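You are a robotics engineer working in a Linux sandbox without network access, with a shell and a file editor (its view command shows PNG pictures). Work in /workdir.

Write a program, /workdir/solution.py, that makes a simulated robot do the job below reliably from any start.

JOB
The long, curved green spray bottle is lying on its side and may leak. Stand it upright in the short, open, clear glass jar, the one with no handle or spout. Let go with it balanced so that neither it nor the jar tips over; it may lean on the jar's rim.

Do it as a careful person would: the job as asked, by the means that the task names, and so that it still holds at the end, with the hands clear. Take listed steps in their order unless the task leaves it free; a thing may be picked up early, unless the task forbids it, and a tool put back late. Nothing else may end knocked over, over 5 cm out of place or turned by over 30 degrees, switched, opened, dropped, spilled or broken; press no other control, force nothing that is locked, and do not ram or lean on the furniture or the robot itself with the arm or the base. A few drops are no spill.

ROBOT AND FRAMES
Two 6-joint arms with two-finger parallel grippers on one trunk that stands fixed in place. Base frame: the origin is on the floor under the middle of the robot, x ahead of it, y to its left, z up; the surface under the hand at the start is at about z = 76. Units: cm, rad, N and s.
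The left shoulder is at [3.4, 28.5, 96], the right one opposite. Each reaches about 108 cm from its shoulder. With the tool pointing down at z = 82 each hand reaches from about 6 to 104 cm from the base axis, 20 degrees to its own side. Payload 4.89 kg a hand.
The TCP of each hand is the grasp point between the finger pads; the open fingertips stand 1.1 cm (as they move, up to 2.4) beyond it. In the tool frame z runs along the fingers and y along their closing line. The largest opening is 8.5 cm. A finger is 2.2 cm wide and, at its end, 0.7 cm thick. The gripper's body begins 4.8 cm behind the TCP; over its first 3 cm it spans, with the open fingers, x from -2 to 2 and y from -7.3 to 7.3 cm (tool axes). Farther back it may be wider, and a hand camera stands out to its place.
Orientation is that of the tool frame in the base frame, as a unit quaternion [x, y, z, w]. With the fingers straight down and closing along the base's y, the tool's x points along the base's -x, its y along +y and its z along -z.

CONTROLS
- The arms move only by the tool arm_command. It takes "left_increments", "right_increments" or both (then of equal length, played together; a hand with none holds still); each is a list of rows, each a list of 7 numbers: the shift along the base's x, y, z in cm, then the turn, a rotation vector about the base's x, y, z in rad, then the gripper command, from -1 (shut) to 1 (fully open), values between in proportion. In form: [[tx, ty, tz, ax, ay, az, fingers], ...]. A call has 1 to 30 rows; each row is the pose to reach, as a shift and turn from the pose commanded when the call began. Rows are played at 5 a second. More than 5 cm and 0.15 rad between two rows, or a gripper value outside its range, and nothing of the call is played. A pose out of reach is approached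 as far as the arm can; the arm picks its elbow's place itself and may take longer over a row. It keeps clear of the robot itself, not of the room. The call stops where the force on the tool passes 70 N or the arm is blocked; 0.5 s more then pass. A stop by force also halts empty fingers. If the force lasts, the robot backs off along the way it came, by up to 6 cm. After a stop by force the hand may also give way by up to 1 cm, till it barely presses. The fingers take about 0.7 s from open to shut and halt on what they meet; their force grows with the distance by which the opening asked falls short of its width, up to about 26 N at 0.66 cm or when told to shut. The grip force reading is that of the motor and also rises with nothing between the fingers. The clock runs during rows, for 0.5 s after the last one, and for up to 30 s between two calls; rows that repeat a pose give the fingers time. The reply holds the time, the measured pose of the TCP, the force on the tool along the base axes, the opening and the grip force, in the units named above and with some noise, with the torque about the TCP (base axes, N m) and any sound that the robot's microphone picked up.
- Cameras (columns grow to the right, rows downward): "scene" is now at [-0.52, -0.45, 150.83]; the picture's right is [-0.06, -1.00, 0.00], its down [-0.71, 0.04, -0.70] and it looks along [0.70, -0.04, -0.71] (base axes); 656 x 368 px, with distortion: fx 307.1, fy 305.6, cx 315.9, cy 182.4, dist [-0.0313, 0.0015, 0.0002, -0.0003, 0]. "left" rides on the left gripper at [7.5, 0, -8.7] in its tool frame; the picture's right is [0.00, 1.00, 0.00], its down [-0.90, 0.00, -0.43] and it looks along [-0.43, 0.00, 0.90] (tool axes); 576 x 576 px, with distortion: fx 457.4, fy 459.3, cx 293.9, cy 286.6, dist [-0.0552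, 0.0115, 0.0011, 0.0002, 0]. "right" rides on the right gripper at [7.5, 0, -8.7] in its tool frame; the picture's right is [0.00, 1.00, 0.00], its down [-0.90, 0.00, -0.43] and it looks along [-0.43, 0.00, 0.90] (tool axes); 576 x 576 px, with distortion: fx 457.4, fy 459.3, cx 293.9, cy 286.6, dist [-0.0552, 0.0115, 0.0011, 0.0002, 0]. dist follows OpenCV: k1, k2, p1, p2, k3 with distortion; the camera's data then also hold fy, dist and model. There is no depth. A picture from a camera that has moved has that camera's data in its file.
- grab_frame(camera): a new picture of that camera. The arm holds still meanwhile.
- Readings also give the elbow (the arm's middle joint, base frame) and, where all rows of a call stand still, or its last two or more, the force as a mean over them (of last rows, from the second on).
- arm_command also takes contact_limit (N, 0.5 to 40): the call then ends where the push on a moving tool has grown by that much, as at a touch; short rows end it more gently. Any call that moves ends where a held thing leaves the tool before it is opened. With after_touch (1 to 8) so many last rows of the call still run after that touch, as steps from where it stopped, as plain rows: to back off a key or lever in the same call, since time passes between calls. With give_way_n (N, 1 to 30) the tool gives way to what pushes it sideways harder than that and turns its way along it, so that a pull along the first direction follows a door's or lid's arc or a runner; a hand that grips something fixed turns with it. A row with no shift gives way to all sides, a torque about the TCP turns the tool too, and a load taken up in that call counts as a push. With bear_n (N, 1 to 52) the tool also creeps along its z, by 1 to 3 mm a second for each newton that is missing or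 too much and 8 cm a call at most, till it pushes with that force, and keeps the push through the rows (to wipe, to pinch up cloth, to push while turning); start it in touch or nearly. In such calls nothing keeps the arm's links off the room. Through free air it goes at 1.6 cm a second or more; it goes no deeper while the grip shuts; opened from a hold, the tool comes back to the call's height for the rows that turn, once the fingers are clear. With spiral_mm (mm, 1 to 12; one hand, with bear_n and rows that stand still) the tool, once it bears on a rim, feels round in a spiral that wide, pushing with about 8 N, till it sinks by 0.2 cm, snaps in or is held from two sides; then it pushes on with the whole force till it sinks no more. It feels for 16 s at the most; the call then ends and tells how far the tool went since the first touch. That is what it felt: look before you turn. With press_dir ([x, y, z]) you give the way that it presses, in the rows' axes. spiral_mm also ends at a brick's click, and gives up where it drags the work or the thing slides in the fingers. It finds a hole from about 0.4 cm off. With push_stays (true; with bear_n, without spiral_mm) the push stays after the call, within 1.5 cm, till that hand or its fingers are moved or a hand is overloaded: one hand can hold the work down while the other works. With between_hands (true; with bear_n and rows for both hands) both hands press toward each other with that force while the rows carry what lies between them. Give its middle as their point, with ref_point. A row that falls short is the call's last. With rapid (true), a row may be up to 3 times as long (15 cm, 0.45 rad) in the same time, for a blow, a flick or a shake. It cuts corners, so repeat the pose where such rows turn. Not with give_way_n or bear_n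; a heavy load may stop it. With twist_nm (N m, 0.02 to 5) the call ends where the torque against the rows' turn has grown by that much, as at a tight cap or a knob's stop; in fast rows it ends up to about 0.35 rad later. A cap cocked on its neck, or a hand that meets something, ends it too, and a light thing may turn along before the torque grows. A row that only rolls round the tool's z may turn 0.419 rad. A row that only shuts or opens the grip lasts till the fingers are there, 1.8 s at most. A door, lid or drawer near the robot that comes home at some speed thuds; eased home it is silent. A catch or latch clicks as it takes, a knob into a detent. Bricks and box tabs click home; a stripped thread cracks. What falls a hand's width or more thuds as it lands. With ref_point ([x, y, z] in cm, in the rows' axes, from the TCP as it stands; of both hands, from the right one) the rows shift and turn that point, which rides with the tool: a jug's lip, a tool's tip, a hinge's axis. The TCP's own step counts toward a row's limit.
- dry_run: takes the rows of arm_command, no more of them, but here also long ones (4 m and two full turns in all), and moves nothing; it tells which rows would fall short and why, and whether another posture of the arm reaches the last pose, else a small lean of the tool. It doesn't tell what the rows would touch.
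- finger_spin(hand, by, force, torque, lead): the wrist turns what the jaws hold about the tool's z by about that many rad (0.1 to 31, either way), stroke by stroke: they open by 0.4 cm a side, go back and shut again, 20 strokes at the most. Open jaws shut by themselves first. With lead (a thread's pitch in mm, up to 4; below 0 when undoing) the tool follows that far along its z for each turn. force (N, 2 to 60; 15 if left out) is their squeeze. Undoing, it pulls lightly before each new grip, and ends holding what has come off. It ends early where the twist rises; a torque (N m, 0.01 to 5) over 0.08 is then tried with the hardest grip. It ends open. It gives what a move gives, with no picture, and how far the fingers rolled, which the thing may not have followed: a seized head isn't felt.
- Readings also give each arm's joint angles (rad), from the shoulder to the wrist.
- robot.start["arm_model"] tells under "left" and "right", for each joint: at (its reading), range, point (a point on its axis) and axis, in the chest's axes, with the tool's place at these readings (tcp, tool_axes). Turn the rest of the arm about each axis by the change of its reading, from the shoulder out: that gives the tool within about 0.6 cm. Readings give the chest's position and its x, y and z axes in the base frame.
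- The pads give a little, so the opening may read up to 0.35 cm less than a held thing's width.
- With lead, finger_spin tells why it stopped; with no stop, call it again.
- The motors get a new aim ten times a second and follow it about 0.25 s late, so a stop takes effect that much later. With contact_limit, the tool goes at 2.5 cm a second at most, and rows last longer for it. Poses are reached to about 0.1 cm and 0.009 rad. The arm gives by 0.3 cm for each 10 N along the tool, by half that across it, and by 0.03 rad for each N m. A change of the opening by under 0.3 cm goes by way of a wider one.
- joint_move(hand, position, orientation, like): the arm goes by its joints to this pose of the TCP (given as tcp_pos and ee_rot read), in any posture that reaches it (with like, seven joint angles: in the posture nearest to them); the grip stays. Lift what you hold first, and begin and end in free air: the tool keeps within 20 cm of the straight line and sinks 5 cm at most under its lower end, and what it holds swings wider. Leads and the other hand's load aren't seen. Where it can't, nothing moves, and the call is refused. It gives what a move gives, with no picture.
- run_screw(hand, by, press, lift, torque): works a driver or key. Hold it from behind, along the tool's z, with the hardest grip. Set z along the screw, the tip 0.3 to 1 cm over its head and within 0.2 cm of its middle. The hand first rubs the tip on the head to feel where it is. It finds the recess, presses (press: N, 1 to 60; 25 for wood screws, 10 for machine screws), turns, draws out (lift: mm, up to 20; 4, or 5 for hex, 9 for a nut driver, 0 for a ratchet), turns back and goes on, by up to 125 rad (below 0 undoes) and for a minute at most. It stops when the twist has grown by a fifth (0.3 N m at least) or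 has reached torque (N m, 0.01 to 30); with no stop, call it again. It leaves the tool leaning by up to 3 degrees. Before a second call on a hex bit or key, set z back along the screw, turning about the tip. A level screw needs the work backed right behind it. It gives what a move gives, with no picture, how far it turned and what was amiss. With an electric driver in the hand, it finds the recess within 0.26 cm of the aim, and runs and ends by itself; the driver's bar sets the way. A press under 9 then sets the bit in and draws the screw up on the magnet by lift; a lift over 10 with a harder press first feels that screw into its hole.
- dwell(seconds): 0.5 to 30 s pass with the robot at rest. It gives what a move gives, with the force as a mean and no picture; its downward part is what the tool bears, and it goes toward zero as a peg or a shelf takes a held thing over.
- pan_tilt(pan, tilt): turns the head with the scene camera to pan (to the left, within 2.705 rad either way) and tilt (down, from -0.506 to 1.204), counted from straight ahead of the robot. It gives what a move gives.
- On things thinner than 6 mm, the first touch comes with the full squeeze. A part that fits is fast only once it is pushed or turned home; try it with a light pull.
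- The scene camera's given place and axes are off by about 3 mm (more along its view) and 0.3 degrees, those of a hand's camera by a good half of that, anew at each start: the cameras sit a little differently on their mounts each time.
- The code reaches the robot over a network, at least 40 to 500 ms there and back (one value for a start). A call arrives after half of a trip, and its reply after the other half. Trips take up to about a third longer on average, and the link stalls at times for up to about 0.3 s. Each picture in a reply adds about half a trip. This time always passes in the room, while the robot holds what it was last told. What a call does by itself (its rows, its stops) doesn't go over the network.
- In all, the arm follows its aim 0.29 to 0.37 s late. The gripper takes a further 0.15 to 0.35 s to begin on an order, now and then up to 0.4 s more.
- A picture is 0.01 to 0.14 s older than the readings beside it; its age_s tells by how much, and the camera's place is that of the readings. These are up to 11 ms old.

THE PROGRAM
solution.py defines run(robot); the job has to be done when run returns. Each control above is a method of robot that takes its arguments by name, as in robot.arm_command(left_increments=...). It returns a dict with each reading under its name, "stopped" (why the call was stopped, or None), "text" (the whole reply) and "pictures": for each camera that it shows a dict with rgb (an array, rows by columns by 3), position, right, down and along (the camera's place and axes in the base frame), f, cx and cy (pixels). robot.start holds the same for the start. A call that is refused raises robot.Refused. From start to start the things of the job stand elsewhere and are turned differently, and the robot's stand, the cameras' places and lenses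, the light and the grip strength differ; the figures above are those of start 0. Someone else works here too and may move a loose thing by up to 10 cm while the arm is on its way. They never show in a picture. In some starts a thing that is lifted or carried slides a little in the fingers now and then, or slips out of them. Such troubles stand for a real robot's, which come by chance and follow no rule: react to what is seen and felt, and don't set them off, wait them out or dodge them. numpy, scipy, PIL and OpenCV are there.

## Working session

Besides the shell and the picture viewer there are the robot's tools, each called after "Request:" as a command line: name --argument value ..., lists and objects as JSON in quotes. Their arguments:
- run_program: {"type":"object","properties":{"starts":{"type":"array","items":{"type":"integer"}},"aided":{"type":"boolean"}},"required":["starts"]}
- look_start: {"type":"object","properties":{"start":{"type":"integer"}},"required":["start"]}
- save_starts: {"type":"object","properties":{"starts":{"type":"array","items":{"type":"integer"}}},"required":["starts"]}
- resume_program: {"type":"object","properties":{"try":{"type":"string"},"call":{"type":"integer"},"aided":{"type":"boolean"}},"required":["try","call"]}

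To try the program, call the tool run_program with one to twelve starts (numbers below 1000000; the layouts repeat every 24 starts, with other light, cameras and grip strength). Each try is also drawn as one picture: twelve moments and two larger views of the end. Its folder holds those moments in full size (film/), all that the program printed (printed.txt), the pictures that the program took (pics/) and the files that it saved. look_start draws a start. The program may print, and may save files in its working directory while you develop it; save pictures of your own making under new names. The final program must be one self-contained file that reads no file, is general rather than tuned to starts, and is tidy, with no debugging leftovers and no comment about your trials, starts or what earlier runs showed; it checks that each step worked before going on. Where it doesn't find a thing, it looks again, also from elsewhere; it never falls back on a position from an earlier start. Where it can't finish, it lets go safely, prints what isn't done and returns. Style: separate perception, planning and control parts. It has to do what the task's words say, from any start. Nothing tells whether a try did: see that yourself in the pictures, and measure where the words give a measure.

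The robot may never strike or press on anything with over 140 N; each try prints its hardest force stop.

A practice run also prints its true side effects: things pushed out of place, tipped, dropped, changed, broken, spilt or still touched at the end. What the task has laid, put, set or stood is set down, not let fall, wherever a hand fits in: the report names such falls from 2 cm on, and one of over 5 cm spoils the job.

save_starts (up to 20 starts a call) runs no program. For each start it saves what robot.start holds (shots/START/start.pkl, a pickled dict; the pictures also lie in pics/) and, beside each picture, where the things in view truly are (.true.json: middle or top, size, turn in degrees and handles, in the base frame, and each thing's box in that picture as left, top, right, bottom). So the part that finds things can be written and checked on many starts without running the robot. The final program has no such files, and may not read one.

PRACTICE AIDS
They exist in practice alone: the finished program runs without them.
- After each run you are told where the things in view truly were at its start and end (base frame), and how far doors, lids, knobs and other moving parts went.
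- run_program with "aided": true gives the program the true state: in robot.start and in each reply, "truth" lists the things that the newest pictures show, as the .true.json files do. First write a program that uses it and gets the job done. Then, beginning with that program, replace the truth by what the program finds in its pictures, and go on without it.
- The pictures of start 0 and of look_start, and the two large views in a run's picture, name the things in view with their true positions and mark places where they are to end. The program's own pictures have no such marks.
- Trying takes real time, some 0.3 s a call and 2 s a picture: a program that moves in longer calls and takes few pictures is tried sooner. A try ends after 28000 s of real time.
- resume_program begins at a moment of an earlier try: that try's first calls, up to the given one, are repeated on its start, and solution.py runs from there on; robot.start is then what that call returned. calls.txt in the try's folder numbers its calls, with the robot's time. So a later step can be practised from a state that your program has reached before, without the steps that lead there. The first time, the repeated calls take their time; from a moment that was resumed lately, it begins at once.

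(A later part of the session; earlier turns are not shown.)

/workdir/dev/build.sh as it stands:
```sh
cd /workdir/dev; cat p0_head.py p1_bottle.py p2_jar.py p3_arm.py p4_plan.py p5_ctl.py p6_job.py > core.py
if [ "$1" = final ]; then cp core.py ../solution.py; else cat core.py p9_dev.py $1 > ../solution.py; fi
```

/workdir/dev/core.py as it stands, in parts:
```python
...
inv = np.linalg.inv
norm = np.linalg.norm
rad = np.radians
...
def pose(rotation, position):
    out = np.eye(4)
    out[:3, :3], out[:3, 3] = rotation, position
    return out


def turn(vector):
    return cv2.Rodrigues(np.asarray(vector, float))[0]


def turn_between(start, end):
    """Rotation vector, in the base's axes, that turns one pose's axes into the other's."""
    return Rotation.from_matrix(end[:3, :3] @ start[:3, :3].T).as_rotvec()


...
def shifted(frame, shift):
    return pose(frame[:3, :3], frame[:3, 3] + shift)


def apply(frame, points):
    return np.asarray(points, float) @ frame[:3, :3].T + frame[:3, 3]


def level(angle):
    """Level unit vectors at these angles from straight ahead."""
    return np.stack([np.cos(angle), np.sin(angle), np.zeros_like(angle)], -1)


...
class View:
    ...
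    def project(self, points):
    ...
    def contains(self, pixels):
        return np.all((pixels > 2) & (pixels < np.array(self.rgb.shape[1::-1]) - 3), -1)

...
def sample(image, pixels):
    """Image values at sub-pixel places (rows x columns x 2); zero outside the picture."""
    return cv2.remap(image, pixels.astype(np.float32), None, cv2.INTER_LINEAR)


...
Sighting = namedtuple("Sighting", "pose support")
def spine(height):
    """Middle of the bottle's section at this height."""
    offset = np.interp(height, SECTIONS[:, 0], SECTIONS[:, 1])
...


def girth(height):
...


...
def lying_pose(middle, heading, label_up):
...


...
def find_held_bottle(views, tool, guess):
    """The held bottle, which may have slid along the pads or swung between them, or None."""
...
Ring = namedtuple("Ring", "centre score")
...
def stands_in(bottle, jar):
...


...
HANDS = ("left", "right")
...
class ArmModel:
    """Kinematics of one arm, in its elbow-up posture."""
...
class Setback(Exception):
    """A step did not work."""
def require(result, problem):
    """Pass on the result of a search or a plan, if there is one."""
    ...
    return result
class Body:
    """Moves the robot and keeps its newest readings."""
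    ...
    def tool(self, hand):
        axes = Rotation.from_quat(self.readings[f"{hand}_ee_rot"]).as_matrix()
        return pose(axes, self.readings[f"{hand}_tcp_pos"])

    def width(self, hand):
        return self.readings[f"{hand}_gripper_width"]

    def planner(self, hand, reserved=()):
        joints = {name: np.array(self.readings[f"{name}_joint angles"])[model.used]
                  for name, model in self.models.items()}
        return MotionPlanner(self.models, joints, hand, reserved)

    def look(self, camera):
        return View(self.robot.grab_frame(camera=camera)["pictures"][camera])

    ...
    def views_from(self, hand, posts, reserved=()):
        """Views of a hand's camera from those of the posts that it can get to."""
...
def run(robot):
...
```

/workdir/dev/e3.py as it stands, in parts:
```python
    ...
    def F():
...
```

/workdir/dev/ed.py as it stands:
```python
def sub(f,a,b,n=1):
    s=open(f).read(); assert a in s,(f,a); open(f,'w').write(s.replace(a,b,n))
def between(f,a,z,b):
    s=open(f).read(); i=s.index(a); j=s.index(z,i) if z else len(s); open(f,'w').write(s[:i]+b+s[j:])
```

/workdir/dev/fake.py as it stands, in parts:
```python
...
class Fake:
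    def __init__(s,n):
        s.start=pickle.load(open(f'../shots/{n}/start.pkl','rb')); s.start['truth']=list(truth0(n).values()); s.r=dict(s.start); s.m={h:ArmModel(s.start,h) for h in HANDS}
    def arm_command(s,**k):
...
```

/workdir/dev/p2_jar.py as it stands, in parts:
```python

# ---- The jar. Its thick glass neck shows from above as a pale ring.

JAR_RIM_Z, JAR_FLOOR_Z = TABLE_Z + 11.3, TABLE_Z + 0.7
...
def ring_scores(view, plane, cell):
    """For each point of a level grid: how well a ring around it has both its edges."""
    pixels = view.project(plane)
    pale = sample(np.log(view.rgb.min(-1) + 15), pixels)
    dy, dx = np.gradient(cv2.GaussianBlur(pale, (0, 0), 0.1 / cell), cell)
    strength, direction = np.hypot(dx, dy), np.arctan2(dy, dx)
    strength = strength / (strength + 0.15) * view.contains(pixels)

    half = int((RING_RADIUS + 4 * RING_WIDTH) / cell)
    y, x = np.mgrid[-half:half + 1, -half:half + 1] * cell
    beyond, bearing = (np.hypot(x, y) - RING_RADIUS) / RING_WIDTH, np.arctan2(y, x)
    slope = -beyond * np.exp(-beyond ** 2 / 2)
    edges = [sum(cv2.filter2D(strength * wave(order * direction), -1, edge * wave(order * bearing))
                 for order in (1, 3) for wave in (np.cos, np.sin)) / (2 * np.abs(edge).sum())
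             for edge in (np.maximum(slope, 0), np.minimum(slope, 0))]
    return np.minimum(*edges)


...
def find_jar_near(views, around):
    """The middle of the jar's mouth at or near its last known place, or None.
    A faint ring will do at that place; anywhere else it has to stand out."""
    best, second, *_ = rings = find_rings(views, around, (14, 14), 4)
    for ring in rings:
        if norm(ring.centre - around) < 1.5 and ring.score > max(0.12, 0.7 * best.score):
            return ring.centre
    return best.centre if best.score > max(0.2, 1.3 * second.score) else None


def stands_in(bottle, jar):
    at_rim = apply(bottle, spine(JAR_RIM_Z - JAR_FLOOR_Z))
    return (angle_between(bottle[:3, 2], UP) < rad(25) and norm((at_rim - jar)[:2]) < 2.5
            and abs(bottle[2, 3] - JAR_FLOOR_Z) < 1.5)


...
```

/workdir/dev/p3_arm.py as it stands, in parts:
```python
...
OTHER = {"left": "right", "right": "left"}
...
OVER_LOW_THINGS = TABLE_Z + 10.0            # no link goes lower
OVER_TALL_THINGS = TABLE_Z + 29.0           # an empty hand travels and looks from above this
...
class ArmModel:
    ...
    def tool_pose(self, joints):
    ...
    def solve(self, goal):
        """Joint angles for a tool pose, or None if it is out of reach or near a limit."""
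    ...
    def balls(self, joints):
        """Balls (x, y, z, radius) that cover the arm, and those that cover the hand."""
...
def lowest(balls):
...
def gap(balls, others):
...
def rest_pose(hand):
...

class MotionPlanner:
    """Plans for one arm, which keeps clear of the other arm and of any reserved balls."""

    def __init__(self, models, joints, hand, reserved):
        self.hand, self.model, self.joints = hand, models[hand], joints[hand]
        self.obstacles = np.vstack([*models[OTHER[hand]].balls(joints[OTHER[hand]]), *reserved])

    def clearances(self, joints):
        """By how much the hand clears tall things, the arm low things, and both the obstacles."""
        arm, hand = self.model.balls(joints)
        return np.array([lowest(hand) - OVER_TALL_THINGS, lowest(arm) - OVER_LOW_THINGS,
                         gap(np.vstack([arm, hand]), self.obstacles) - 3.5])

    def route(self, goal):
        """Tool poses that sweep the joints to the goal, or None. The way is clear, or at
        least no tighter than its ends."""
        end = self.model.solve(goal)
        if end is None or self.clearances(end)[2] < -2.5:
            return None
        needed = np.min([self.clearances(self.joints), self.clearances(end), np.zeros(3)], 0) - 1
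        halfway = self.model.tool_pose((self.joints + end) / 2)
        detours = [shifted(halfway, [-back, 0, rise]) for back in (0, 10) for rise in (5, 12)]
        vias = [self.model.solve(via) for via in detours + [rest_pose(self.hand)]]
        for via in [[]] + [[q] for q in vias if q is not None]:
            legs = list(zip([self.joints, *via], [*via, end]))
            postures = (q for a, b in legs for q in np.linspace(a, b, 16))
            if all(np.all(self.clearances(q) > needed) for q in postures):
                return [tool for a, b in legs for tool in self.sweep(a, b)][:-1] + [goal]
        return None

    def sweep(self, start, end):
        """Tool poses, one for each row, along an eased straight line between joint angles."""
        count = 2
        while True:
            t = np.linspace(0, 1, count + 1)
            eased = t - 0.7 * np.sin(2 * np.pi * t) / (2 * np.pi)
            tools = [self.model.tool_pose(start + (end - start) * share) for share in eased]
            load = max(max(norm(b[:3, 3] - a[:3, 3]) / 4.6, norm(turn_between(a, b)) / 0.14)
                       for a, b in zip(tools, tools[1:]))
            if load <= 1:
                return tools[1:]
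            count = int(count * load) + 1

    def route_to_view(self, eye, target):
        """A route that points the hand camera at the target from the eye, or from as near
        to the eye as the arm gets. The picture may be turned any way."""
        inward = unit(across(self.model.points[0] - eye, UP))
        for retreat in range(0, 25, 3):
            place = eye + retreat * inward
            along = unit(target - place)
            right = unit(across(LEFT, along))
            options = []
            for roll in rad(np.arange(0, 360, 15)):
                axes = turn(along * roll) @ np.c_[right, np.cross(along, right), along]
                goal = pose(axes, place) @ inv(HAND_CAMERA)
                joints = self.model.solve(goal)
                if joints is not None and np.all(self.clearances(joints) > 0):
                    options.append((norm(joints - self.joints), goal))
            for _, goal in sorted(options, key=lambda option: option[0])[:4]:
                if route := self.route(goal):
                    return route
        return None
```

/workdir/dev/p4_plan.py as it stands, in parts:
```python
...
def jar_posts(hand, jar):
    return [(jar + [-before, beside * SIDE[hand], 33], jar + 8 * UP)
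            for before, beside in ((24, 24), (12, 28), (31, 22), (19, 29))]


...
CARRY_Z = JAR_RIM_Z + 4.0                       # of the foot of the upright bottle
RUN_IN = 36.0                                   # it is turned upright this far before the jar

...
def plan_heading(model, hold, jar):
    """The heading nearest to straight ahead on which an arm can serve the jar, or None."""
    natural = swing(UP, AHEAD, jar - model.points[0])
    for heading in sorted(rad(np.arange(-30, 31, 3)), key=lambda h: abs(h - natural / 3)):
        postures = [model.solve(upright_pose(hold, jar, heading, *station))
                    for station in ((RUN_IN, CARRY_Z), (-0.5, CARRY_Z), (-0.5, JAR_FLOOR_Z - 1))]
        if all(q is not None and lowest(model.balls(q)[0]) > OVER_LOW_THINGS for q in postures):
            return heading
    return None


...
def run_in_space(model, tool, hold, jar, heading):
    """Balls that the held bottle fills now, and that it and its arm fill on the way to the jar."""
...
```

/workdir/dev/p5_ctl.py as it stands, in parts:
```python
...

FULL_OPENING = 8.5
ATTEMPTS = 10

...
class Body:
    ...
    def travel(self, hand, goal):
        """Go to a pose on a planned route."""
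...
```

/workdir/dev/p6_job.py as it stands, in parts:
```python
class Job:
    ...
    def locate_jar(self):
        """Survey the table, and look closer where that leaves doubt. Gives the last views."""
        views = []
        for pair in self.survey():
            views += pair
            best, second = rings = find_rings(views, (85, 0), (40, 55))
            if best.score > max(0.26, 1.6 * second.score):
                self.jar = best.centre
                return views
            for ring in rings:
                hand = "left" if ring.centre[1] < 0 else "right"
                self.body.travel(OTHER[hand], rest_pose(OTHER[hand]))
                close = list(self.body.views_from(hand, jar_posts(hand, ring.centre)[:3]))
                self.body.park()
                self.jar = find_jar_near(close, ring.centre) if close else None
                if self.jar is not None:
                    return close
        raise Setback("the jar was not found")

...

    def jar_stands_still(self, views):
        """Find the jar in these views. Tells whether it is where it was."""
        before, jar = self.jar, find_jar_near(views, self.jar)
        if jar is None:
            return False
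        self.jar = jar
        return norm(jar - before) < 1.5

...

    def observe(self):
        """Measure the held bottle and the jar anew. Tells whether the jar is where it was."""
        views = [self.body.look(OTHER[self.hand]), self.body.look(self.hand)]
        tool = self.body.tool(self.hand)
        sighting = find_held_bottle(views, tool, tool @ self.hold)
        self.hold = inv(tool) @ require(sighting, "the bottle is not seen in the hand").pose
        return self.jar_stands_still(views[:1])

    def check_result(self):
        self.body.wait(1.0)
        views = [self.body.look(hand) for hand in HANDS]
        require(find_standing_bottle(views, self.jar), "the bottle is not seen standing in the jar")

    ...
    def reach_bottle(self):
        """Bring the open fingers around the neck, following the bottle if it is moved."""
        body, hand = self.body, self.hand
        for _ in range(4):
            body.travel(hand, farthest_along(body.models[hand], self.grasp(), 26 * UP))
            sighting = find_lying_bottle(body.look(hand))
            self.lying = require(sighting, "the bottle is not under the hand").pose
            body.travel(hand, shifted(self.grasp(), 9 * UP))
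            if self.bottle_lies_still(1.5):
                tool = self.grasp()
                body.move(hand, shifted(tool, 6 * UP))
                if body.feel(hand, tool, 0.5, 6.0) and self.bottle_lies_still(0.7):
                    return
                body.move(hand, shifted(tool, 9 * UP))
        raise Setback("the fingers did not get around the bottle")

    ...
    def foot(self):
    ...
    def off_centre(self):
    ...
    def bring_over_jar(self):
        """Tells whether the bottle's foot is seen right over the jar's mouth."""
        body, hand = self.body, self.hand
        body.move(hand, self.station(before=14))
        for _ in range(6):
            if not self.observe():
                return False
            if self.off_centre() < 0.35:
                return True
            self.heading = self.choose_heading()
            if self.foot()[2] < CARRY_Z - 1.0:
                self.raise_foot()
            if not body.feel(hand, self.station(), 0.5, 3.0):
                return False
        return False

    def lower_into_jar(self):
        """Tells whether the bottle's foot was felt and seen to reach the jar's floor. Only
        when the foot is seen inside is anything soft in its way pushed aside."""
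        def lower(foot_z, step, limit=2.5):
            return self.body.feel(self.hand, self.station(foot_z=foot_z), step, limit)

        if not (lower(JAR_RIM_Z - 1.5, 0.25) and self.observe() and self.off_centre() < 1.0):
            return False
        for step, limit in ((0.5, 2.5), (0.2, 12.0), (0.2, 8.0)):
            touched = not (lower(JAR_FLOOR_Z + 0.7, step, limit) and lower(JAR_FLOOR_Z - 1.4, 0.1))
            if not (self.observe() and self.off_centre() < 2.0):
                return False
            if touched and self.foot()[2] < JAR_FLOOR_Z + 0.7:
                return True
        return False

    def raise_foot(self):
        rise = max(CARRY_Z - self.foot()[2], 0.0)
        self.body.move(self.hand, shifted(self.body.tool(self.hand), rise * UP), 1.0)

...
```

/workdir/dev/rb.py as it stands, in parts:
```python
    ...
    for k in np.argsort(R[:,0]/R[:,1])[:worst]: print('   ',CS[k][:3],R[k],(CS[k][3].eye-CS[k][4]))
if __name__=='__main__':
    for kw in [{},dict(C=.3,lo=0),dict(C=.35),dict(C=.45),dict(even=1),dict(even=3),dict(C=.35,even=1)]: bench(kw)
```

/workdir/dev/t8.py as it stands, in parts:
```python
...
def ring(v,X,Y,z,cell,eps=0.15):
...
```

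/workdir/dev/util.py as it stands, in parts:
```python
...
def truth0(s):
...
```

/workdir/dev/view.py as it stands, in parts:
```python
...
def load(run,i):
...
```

```bash
cd /workdir/dev && python3 - <<'EOF'
from ed import *
sub('p2_jar.py','# ---- The jar. Its thick glass neck shows from above as a pale ring.','# ---- The jar. Its thick glass neck shows from above as a light grey ring.')
between('p2_jar.py','    """For each point of a level grid','    half = int','''    """For each point of a level grid: how well a ring around it has both its edges.
    The ring is paler than a dark background and darker than a bright one."""
    pixels, paleness = view.project(plane), np.log(view.rgb.min(-1) + 15)
    plan, glass = sample(paleness, pixels), np.percentile(paleness, 95) - 0.48
    contrast = np.clip((glass - cv2.GaussianBlur(plan, (0, 0), 0.5 / cell)) / 0.2, -1, 1)
    dy, dx = np.gradient(cv2.GaussianBlur(plan, (0, 0), 0.1 / cell), cell)
    strength, direction = np.hypot(dx, dy), np.arctan2(dy, dx)
    strength = strength / (strength + 0.15) * contrast * view.contains(pixels)

''')
sub('p2_jar.py','max(0.2, 1.3 * second.score)','max(0.23, 1.3 * second.score)')
sub('p2_jar.py','max(0.12, 0.7 * best.score)','max(0.13, 0.7 * best.score)')
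sub('p2_jar.py','and abs(bottle[2, 3] - JAR_FLOOR_Z) < 1.5)','and -1.5 < bottle[2, 3] - JAR_FLOOR_Z < 3.5)')
sub('p6_job.py','max(0.26, 1.6 * second.score)','max(0.23, 1.6 * second.score)')

between('p3_arm.py','    def clearances','    def sweep','''    def room(self, joints):
        arm, hand = self.model.balls(joints)
        return Room(lowest(hand), hand[:, 0].max(), lowest(arm),
                    gap(np.vstack([arm, hand]), self.obstacles))

    def route(self, goal):
        """Tool poses that sweep the joints to the goal, or None. Where an end is not free,
        the way may be as low, as far ahead and as tight as that end."""
        end = self.model.solve(goal)
        if end is None or self.room(end).gap < 1.0:
            return None
        ends = [self.room(self.joints), self.room(end)]
        halfway = self.model.tool_pose((self.joints + end) / 2)
        detours = [shifted(halfway, [-back, 0, rise])
                   for rise in (0, 6, 13) for back in (0, 8, 16, 24)]
        vias = [self.model.solve(via) for via in detours + [rest_pose(self.hand)]]
        for via in [[]] + [[q] for q in vias if q is not None]:
            legs = list(zip([self.joints, *via], [*via, end]))
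            if all(is_free(self.room(q), ends) for a, b in legs for q in np.linspace(a, b, 14)):
                return [tool for a, b in legs for tool in self.sweep(a, b)][:-1] + [goal]
        return None

''')
sub('p3_arm.py','np.all(self.clearances(joints) > 0)','is_free(self.room(joints))')
sub('p3_arm.py','''class MotionPlanner:''','''# Of a posture: the hand's lowest and foremost points, the arm's lowest, the gap to obstacles.
Room = namedtuple("Room", "hand_z hand_x arm_z gap")


def is_free(room, ends=()):
    low = [end for end in ends if end.hand_z < OVER_TALL_THINGS + 1]
    as_an_end = (any(room.hand_z > end.hand_z - 1 for end in low)
                 and any(room.hand_x < end.hand_x + 6 for end in low))
    return ((room.hand_z > OVER_TALL_THINGS or as_an_end) and room.arm_z > OVER_LOW_THINGS
            and room.gap > min([3.0] + [end.gap - 0.8 for end in ends]))


class MotionPlanner:''')
between('p4_plan.py','    """The heading nearest','        postures =','''    """The heading nearest to the usual one on which an arm can serve the jar, or None."""
    for heading in USUAL_HEADING + rad(sorted(range(-30, 31, 3), key=abs)):
''')
sub('p4_plan.py','RUN_IN = 36.0','USUAL_HEADING = rad(6)                          # of the fingers at the jar, from straight ahead\nRUN_IN = 36.0')

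between('p6_job.py','    def observe','    def check_result','''    def measure_hold(self):
        """See how the bottle sits in the fingers now. Gives the watching hand's view."""
        views = [self.body.look(OTHER[self.hand]), self.body.look(self.hand)]
        tool = self.body.tool(self.hand)
        sighting = find_held_bottle(views, tool, tool @ self.hold)
        self.hold = inv(tool) @ require(sighting, "the bottle is not seen in the hand").pose
        return views[0]

''')
between('p6_job.py','    def jar_stands_still','    def measure_hold','''    def jar_stands_still(self, view):
        """Find the jar in a view. Tells whether it is where it was."""
        before, jar = self.jar, find_jar_near([view], self.jar)
        if jar is None:
            return False
        self.jar = jar
        return norm(jar - before) < 1.5

    def watch_jar(self):
        """Post the free hand beside the bottle's way, where its camera sees the jar."""
        body, watcher = self.body, OTHER[self.hand]
        for index in (0, 1, 2, 3, 0):
            post = jar_posts(watcher, self.jar)[index]
            reserved = run_in_space(body.models[self.hand], body.tool(self.hand),
                                    self.hold, self.jar, self.heading)
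            if any(map(self.jar_stands_still, body.views_from(watcher, [post], reserved))):
                return
        raise Setback("the jar is no longer seen")

''')
sub('p6_job.py','            if not self.observe():','            if not self.jar_stands_still(self.measure_hold()):')
between('p6_job.py','        if not (lower(JAR_RIM_Z - 1.5','    def raise_foot','''        if not (lower(JAR_RIM_Z - 1.5, 0.25) and self.jar_stands_still(self.measure_hold())
                and self.off_centre() < 1.0):
            return False
        for step, limit, slack in ((0.5, 2.5, 0.7), (0.2, 12.0, 1.0), (0.2, 10.0, 3.0)):
            touched = not (lower(JAR_FLOOR_Z + 0.7, step, limit) and lower(JAR_FLOOR_Z - 1.4, 0.1))
            self.measure_hold()
            if self.off_centre() > 2.0:
                return False
            if touched and self.foot()[2] < JAR_FLOOR_Z + slack:
                return True
        return False

''')
sub('p4_plan.py','((24, 24), (12, 28), (31, 22), (19, 29))','((24, 24), (30, 23), (14, 28), (20, 28))')
EOF
sh build.sh; python3 - <<'EOF'
import pickle,glob,json,numpy as np
from util import *
# obstacles in the table frame
def shift(T):
    for n,ref in (('jar lid',(88,25)),('spinner handle',(83.5,-24.4)),('reducer body',(84.7,-8.8)),('twist lid',(104.4,2.5))):
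        if n in T: return np.round((np.array(T[n]['centre'][:2])-ref)/5)*5
    j=T['glass jar']['centre']; return np.round((np.array(j[:2])-(105.4,-9.2))/5)*5
SH={s:shift(truth0(s)) for s in range(24)}; O={}
for f in sorted(glob.glob('../runs/0*/log.pkl')):
    s=int(f.split('start')[1].split('/')[0])%24
    for p in pickle.load(open(f,'rb')):
        if isinstance(p,dict):
            for t in p.get('truth') or []:
                if t.get('size') and t['name'] not in O: O[t['name']]=(np.array(t['centre'])-[*SH[s],0],t['size'],t.get('yaw',0))
for s in range(24):
    for t in truth0(s).values():
        if t.get('size') and t['name'] not in O: O[t['name']]=(np.array(t['centre'])-[*SH[s],0],t['size'],t.get('yaw',0))
pickle.dump((SH,O),open('scene.pkl','wb'))
for n,(c,sz,y) in O.items():
    if c[2]+sz[2]/2>81 or c[0]<85: print(n,c.round(0).tolist(),sz,y,end='; ')
EOF
```

```text
spray bottle [57.0, 6.0, 78.0] [32.6, 6.6, 4.6] -22.0; glass jar [105.0, -9.0, 82.0] [8.7, 8.5, 11.3] -90.0; long spline bit [82.0, -42.0, 77.0] [7.5, 1.2, 1.0] -102.0; long hex bit [85.0, -43.0, 77.0] [7.5, 1.2, 1.0] -102.0; spinner handle [84.0, -24.0, 77.0] [2.9, 2.9, 15.3] 100.0; blender box [112.0, -38.0, 90.0] [25.9, 12.5, 29.0] -92.0; twist lid [104.0, 2.0, 101.0] [4.9, 4.9, 1.2] -60.0; worn sealing ring [84.0, -18.0, 77.0] [7.7, 7.7, 0.4] -90.0; reducer body [85.0, -9.0, 78.0] [10.9, 15.5, 4.5] -90.0; reducer cover [85.0, -18.0, 77.0] [9.6, 9.6, 1.2] -90.0; valve housing [96.0, -14.0, 79.0] [14.3, 9.2, 6.6] -90.0; juice bottle [104.0, 2.0, 89.0] [8.9, 8.8, 25.6] -60.0; water bottle cap [125.0, 6.0, 102.0] [3.3, 3.3, 1.6] -90.0; champagne glass box [125.0, -20.0, 88.0] [19.0, 12.5, 23.5] -91.0; degreaser cap [113.0, 62.0, 101.0] [3.6, 3.6, 1.6] -75.0; washing tray [84.0, 51.0, 80.0] [22.0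, 17.0, 9.0] -88.0; funnel [120.0, 26.0, 82.0] [13.5, 11.5, 12.5] -90.0; water bottle [125.0, 6.0, 89.0] [8.0, 8.0, 26.8] -90.0; bath lid [128.0, 48.0, 96.0] [26.2, 16.8, 3.1] -90.0; 
```

```bash
cd /workdir/dev
cat > sim.py <<'EOF'
import core,sys,collections
from core import *
from util import *
from multiprocessing import Pool
np.set_printoptions(precision=1,suppress=True,linewidth=170); cv2.setNumThreads(1)
SH,O=pickle.load(open('scene.pkl','rb'))
BOX={'blender':((112,-38,90.5),(12.9,26,29)),'pink':((125.4,-19.7,87.7),(12.5,19,23.5)),'valve':((95.7,-13.5,79.3),(9.2,14.3,6.6)),'tray':((84,51,80.5),(17,22,9)),'reducer':((84.7,-8.8,78.3),(15.5,10.9,4.5)),'bath':((128,48,87),(17,26,22)),'roll':((112,-58,88),(12,12,24)),'bag':((111,-19,81),(10,10,11))}
CYL={'juice':((104.4,2.5),4.45,92),'juicetop':((104.4,2.5),2.6,102),'water':((125.2,6.4),4,103),'degreaser':((113,62),4.5,102)}
def clear(B,sh):
    P=B[:,:3]-[*sh,0]; o={}
    for n,(c,s) in BOX.items(): o[n]=np.min(norm(np.maximum(np.abs(P-c)-np.array(s)/2,0),axis=1)-B[:,3])
    for n,(c,r,t) in CYL.items(): o[n]=np.min(np.hypot(np.maximum(norm(P[:,:2]-c,axis=1)-r,0),np.maximum(P[:,2]-t,0))-B[:,3])
    return o
class Fake:
    class Refused(Exception): pass
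    def __init__(s,n,bottle,jar,slip):
        s.start=pickle.load(open(f'../shots/{n}/start.pkl','rb')); s.r={k:v for k,v in s.start.items() if k!='pictures'}; s.m={h:ArmModel(s.start,h) for h in HANDS}
        s.sh=SH[n]; s.bottle=s.b0=bottle; s.jar=jar; s.hold=None; s.min=collections.defaultdict(lambda:(99,0)); s.slip=slip; s.k=0; s.used=''
        for h in HANDS: s.put(h,s.tool(h))
    def tool(s,h): return pose(Rotation.from_quat(s.r[h+'_ee_rot']).as_matrix(),s.r[h+'_tcp_pos'])
    def q(s,h): return np.array(s.r[h+'_joint angles'])[s.m[h].used]
    def note(s,k,v):
        if v<s.min[k][0]: s.min[k]=(round(v,1),round(s.r['time']))
    def put(s,h,T):
        q=s.m[h].solve(T); s.r[h+'_ee_rot']=Rotation.from_matrix(T[:3,:3]).as_quat(); s.r[h+'_tcp_pos']=T[:3,3]
        if q is None: s.note('noik',-1); return
        s.note('jump',3+10*(.6-np.abs(q-s.q(h)).max()))
        j=np.zeros(7); j[s.m[h].used]=q; s.r[h+'_joint angles']=j; arm,hand=s.m[h].balls(q); oth=np.vstack(s.m[OTHER[h]].balls(s.q(OTHER[h])))
        for n,v in clear(np.vstack([arm,hand]),s.sh).items(): s.note(h[0]+'-'+n,v)
        s.note('arms',gap(np.vstack([arm,hand]),oth))
        hs=np.arange(2,32,2.)
        if s.hold is not None and s.hand==h: s.bottle=T@s.hold
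        B=np.c_[apply(s.bottle,spine(hs)),girth(hs)]
        if s.hold is not None and s.hand==h:
            for n,v in clear(B,s.sh).items(): s.note('b-'+n,v)
            s.note('b-own',gap(B,arm)); s.note('b-other',gap(B,oth)); s.note('b-torso',np.min(norm(B[:,:2],axis=1)-B[:,3])-14)
        else: s.note('arm-b',gap(B,arm if getattr(s,'hand',h)==h or s.hold is None else np.vstack([arm,hand])))
    def arm_command(s,contact_limit=None,**k):
        (key,rows),=k.items(); h=key.split('_')[0]; T0=s.tool(h); s.r=dict(s.r); s.r['stopped']=None; prev=np.zeros(6)
        for r in rows:
            r=np.array(r); assert norm(r[:3]-prev[:3])<=5 and norm(turn_between(turn(prev[3:6]),turn(r[3:6])))<=.15,'row'; prev=r
            s.put(h,pose(turn(r[3:6])@T0[:3,:3],T0[:3,3]+r[:3])); s.r['time']+=.2; w=(r[6]+1)/2*8.5
            if w<3 and s.r[h+'_gripper_width']>3.01: s.hold=inv(s.tool(h))@s.bottle; s.hand=h; s.used+=h[0]
            if w>3.1 and s.hold is not None and h==s.hand: s.hold=None
            s.r[h+'_gripper_width']=3 if s.hold is not None and h==s.hand else w
            if s.hold is not None and h==s.hand:
                s.k+=1
                if s.k==s.slip: s.hold=None; s.bottle=s.b0; s.r[h+'_gripper_width']=0; s.r['stopped']='slip'; break
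                if contact_limit and s.bottle[2,2]>.8 and s.bottle[2,3]<76.8: s.r['stopped']='touch'; break
        s.r['time']+=.7; return s.r
    def pan_tilt(s,**k): return s.r
    dwell=pan_tilt
def one(seed):
    g=np.random.default_rng(seed); n=seed%24; T=truth0(n); c=np.array(T['spray bottle']['centre']); yaw=T['spray bottle']['yaw']+180; up=True; slip=-1
    if seed>=24:
        while True:
            c2=c+g.uniform(3,12)*level(g.uniform(0,7)); y2=yaw+g.uniform(-45,45); e=c2[0]-SH[n][0]+np.array([-16,16])*np.cos(rad(y2))
            if e.max()<82 and c2[0]-SH[n][0]>45: break
        c,yaw,up=c2,y2,g.random()<.7
        if g.random()<.5: slip=g.integers(3,110)
    jar=np.r_[T['glass jar']['centre'][:2],87.3]; F=Fake(n,lying_pose(c,rad(yaw),up),jar,slip); out=[]
    core.Body.look=lambda s,c:1
    core.find_rings=lambda v,a,r,k=2:[Ring(jar,.4)]+[Ring(jar+9,.1)]*(k-1)
    core.find_lying_bottle=core.refind_lying_bottle=core.find_held_bottle=lambda *a:Sighting(F.bottle,[1,1])
    core.find_standing_bottle=lambda *a:Sighting(F.bottle,[1]) if stands_in(F.bottle,jar) else None
    core.print=lambda s:out.append(f"{F.r['time']:.0f}:{s}")
    try: run(F)
    except AssertionError as e: out.append(f'ASSERT {e}')
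    out=[o for o in out if 'slip' not in o and 'Done' not in o]; bad={k:(float(v[0]),v[1]) for k,v in F.min.items() if v[0]<(1.5 if k in('r-juice','b-valve') else 2.5) and k!='b-bag'}
    if out or bad: print(seed,n,c[:2],round(yaw)%360,F.used,slip,out[:3],bad,flush=True)
    return F.used[:1]
if __name__=='__main__':
    with Pool(2) as P: print(collections.Counter(P.map(one,eval(sys.argv[1]),1)))
EOF
time python3 sim.py "range(120)" | cut -c1-220
```

```text
20 20 [48.7  0.9] 300 r -1 [] {'r-blender': (2.1, 70)}
31 7 [67.6 -3.4] 304 r -1 [] {'r-reducer': (-1.8, 26), 'b-reducer': (-0.6, 28)}
35 11 [46.4 21.2] 299 rr 58 [] {'r-juice': (1.0, 144)}
37 13 [48.9 19.8] 192 rr 89 [] {'r-juice': (1.0, 163)}
41 17 [64.3  4.6] 246 r -1 [] {'r-reducer': (0.4, 27)}
43 19 [ 60.5 -15. ] 15 r -1 [] {'r-juice': (1.0, 63), 'b-reducer': (0.9, 29)}
45 21 [43.4 19.2] 143 r -1 [] {'r-juice': (1.0, 72)}
46 22 [66.6 -7.8] 66 r -1 [] {'r-reducer': (0.3, 28), 'b-reducer': (-1.3, 29)}
53 5 [41.8 10.5] 193 rr 16 [] {'r-juicetop': (1.8, 133)}
55 7 [ 68.  -10.5] 263 rr 39 [] {'r-reducer': (2.3, 86), 'b-reducer': (-0.0, 86)}
56 8 [52.5 20.9] 314 r -1 [] {'r-juice': (1.0, 69)}
60 12 [60.5  9.8] 262 r -1 [] {'r-juice': (1.0, 70)}
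62 14 [52.1 -0.3] 146 r -1 [] {'b-reducer': (0.0, 29)}
61 13 [53.8 24.2] 246 rr 91 [] {'r-juice': (1.0, 157)}
64 16 [54.4 13. ] 42 r -1 [] {'r-juice': (1.0, 69)}
68 20 [55.6 -1.6] 316 r -1 [] {'r-blender': (2.1, 69), 'r-reducer': (2.4, 26)}
70 22 [ 59.2 -19.5] 70 r -1 [] {'r-juice': (1.0, 64)}
69 21 [43.3 19.2] 152 rr 78 [] {'r-juice': (1.0, 153)}
71 23 [44.2 16. ] 286 rr 5 ["31:Setback: the fingers missed the bottle's neck"] {}
72 0 [62.6  1.7] 338 rr 63 [] {'b-reducer': (0.5, 107)}
73 1 [48.3 22.5] 137 rr 57 [] {'r-juice': (1.0, 137)}
76 4 [48.1 -9.2] 117 rr 3 ["31:Setback: the fingers missed the bottle's neck"] {'r-juice': (1.0, 120)}
78 6 [61.5 -8.3] 250 rr 48 [] {'r-juice': (1.0, 127)}
82 10 [67.9 -8. ] 74 rr 92 [] {'r-reducer': (-0.1, 26), 'r-juice': (1.0, 148), 'b-reducer': (-1.0, 112)}
84 12 [51.2 16.8] 282 rr 11 [] {'r-juice': (1.0, 122)}
89 17 [59.6  1.7] 281 r -1 [] {'r-reducer': (0.7, 26)}
92 20 [56.   5.2] 287 rr 77 [] {'r-blender': (2.1, 150)}
96 0 [65.3 -3.1] 359 r -1 [] {'r-reducer': (2.3, 28), 'b-reducer': (-1.6, 27)}
97 1 [43.2 17.2] 160 rr 65 [] {'r-juice': (1.0, 140)}
99 3 [ 39.2 -21.7] 101 r -1 [] {'r-juice': (1.0, 68)}
100 4 [ 42.6 -13.4] 110 r -1 [] {'r-juice': (1.0, 69)}
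103 7 [57.7 -2.7] 259 r -1 [] {'r-juice': (1.0, 69)}
106 10 [67.9 -1.2] 65 r -1 [] {'r-reducer': (-1.7, 29), 'b-reducer': (-1.2, 30)}
107 11 [43.7 19.8] 260 rr 48 [] {'r-juice': (1.0, 132)}
113 17 [56.3 11.3] 228 rr 5 ["31:Setback: the fingers missed the bottle's neck"] {}
114 18 [ 52.7 -10.4] 97 r -1 [] {'r-juice': (1.0, 66)}
115 19 [ 47.6 -25.9] 62 rr 3 ["27:Setback: the fingers missed the bottle's neck"] {'r-juice': (1.0, 109)}
116 20 [53.2  0.2] 341 r -1 [] {'b-reducer': (-0.4, 30)}
118 22 [ 67.9 -10.4] 66 r -1 [] {'r-reducer': (1.8, 26), 'b-reducer': (-1.6, 27)}
Counter({'r': 118, 'l': 2})
real	0m49.042s
user	1m36.694s
sys	0m0.212s
```

```bash
cd /workdir/dev && python3 - <<'EOF'
from ed import *
s=open('p5_ctl.py').read()
if 'REACH_OPENING' not in s:
    sub('p5_ctl.py','FULL_OPENING = 8.5\n','FULL_OPENING, REACH_OPENING = 8.5, 6.0\n')
    sub('p6_job.py','''        body, hand = self.body, self.hand
        for _ in range(4):
            body.travel(hand, farthest_along''','''        body, hand = self.body, self.hand
        body.opening[hand] = REACH_OPENING
        for _ in range(4):
            body.travel(hand, farthest_along''')
EOF
sh build.sh && python3 sim.py "range(4)"
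cat > sm.py <<'EOF'
# sm.py PREFIX : one-line summary of each logged run
import sys,glob,re,pickle
for f in sorted(glob.glob(f'/workdir/runs/{sys.argv[1]}*/trace.txt')):
    t=open(f).read().split('\n'); L=pickle.load(open(f[:-9]+'log.pkl','rb'))
    seq=lambda n:[x for p in L for x in p['truth'] or [] if x['name']==n]
    B,J=seq('spray bottle'),seq('glass jar')
    rings=[re.findall(r'\] (-?\d\.\d\d)',l)[:2] for l in t if 'find_rings' in l]
    pin=[re.search(r'pinch \[(.*)\] tilt (.*)',l) for l in t if 'find_held' in l and 'None' not in l]
    st=[l for l in t if 'find_standing' in l][-1]
    print(f.split('/')[3],'rings',' '.join('/'.join(x[2:] for x in r) for r in rings[:8]),'| pinch',' '.join(f"{float(m[1].split()[2]):.1f}@{float(m[2]):.0f}" for m in pin[:9]),'| end',(B[-1]['tilt'],J[-1]['tilt']) if B else '',re.sub(r' +',' ',re.sub(r'.*(z \[.*?\]).*(sup \[.*?\]).*',r'\1 \2',st)))
EOF
```

```text
0 0 [61.4  5.6] 355  -1 ["30:Setback: the fingers missed the bottle's neck", "81:Setback: the fingers missed the bottle's neck", "131:Setback: the fingers missed the bottle's neck"] {}
1 1 [52.2 16.2] 158  -1 ["32:Setback: the fingers missed the bottle's neck", "87:Setback: the fingers missed the bottle's neck", "141:Setback: the fingers missed the bottle's neck"] {}
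2 2 [46.6 10.2] 359  -1 ["30:Setback: the fingers missed the bottle's neck", "81:Setback: the fingers missed the bottle's neck", "132:Setback: the fingers missed the bottle's neck"] {}
3 3 [ 44.4 -16.2] 100  -1 ["29:Setback: the fingers missed the bottle's neck", "77:Setback: the fingers missed the bottle's neck", "124:Setback: the fingers missed the bottle's neck"] {}
Counter({'': 4})
```

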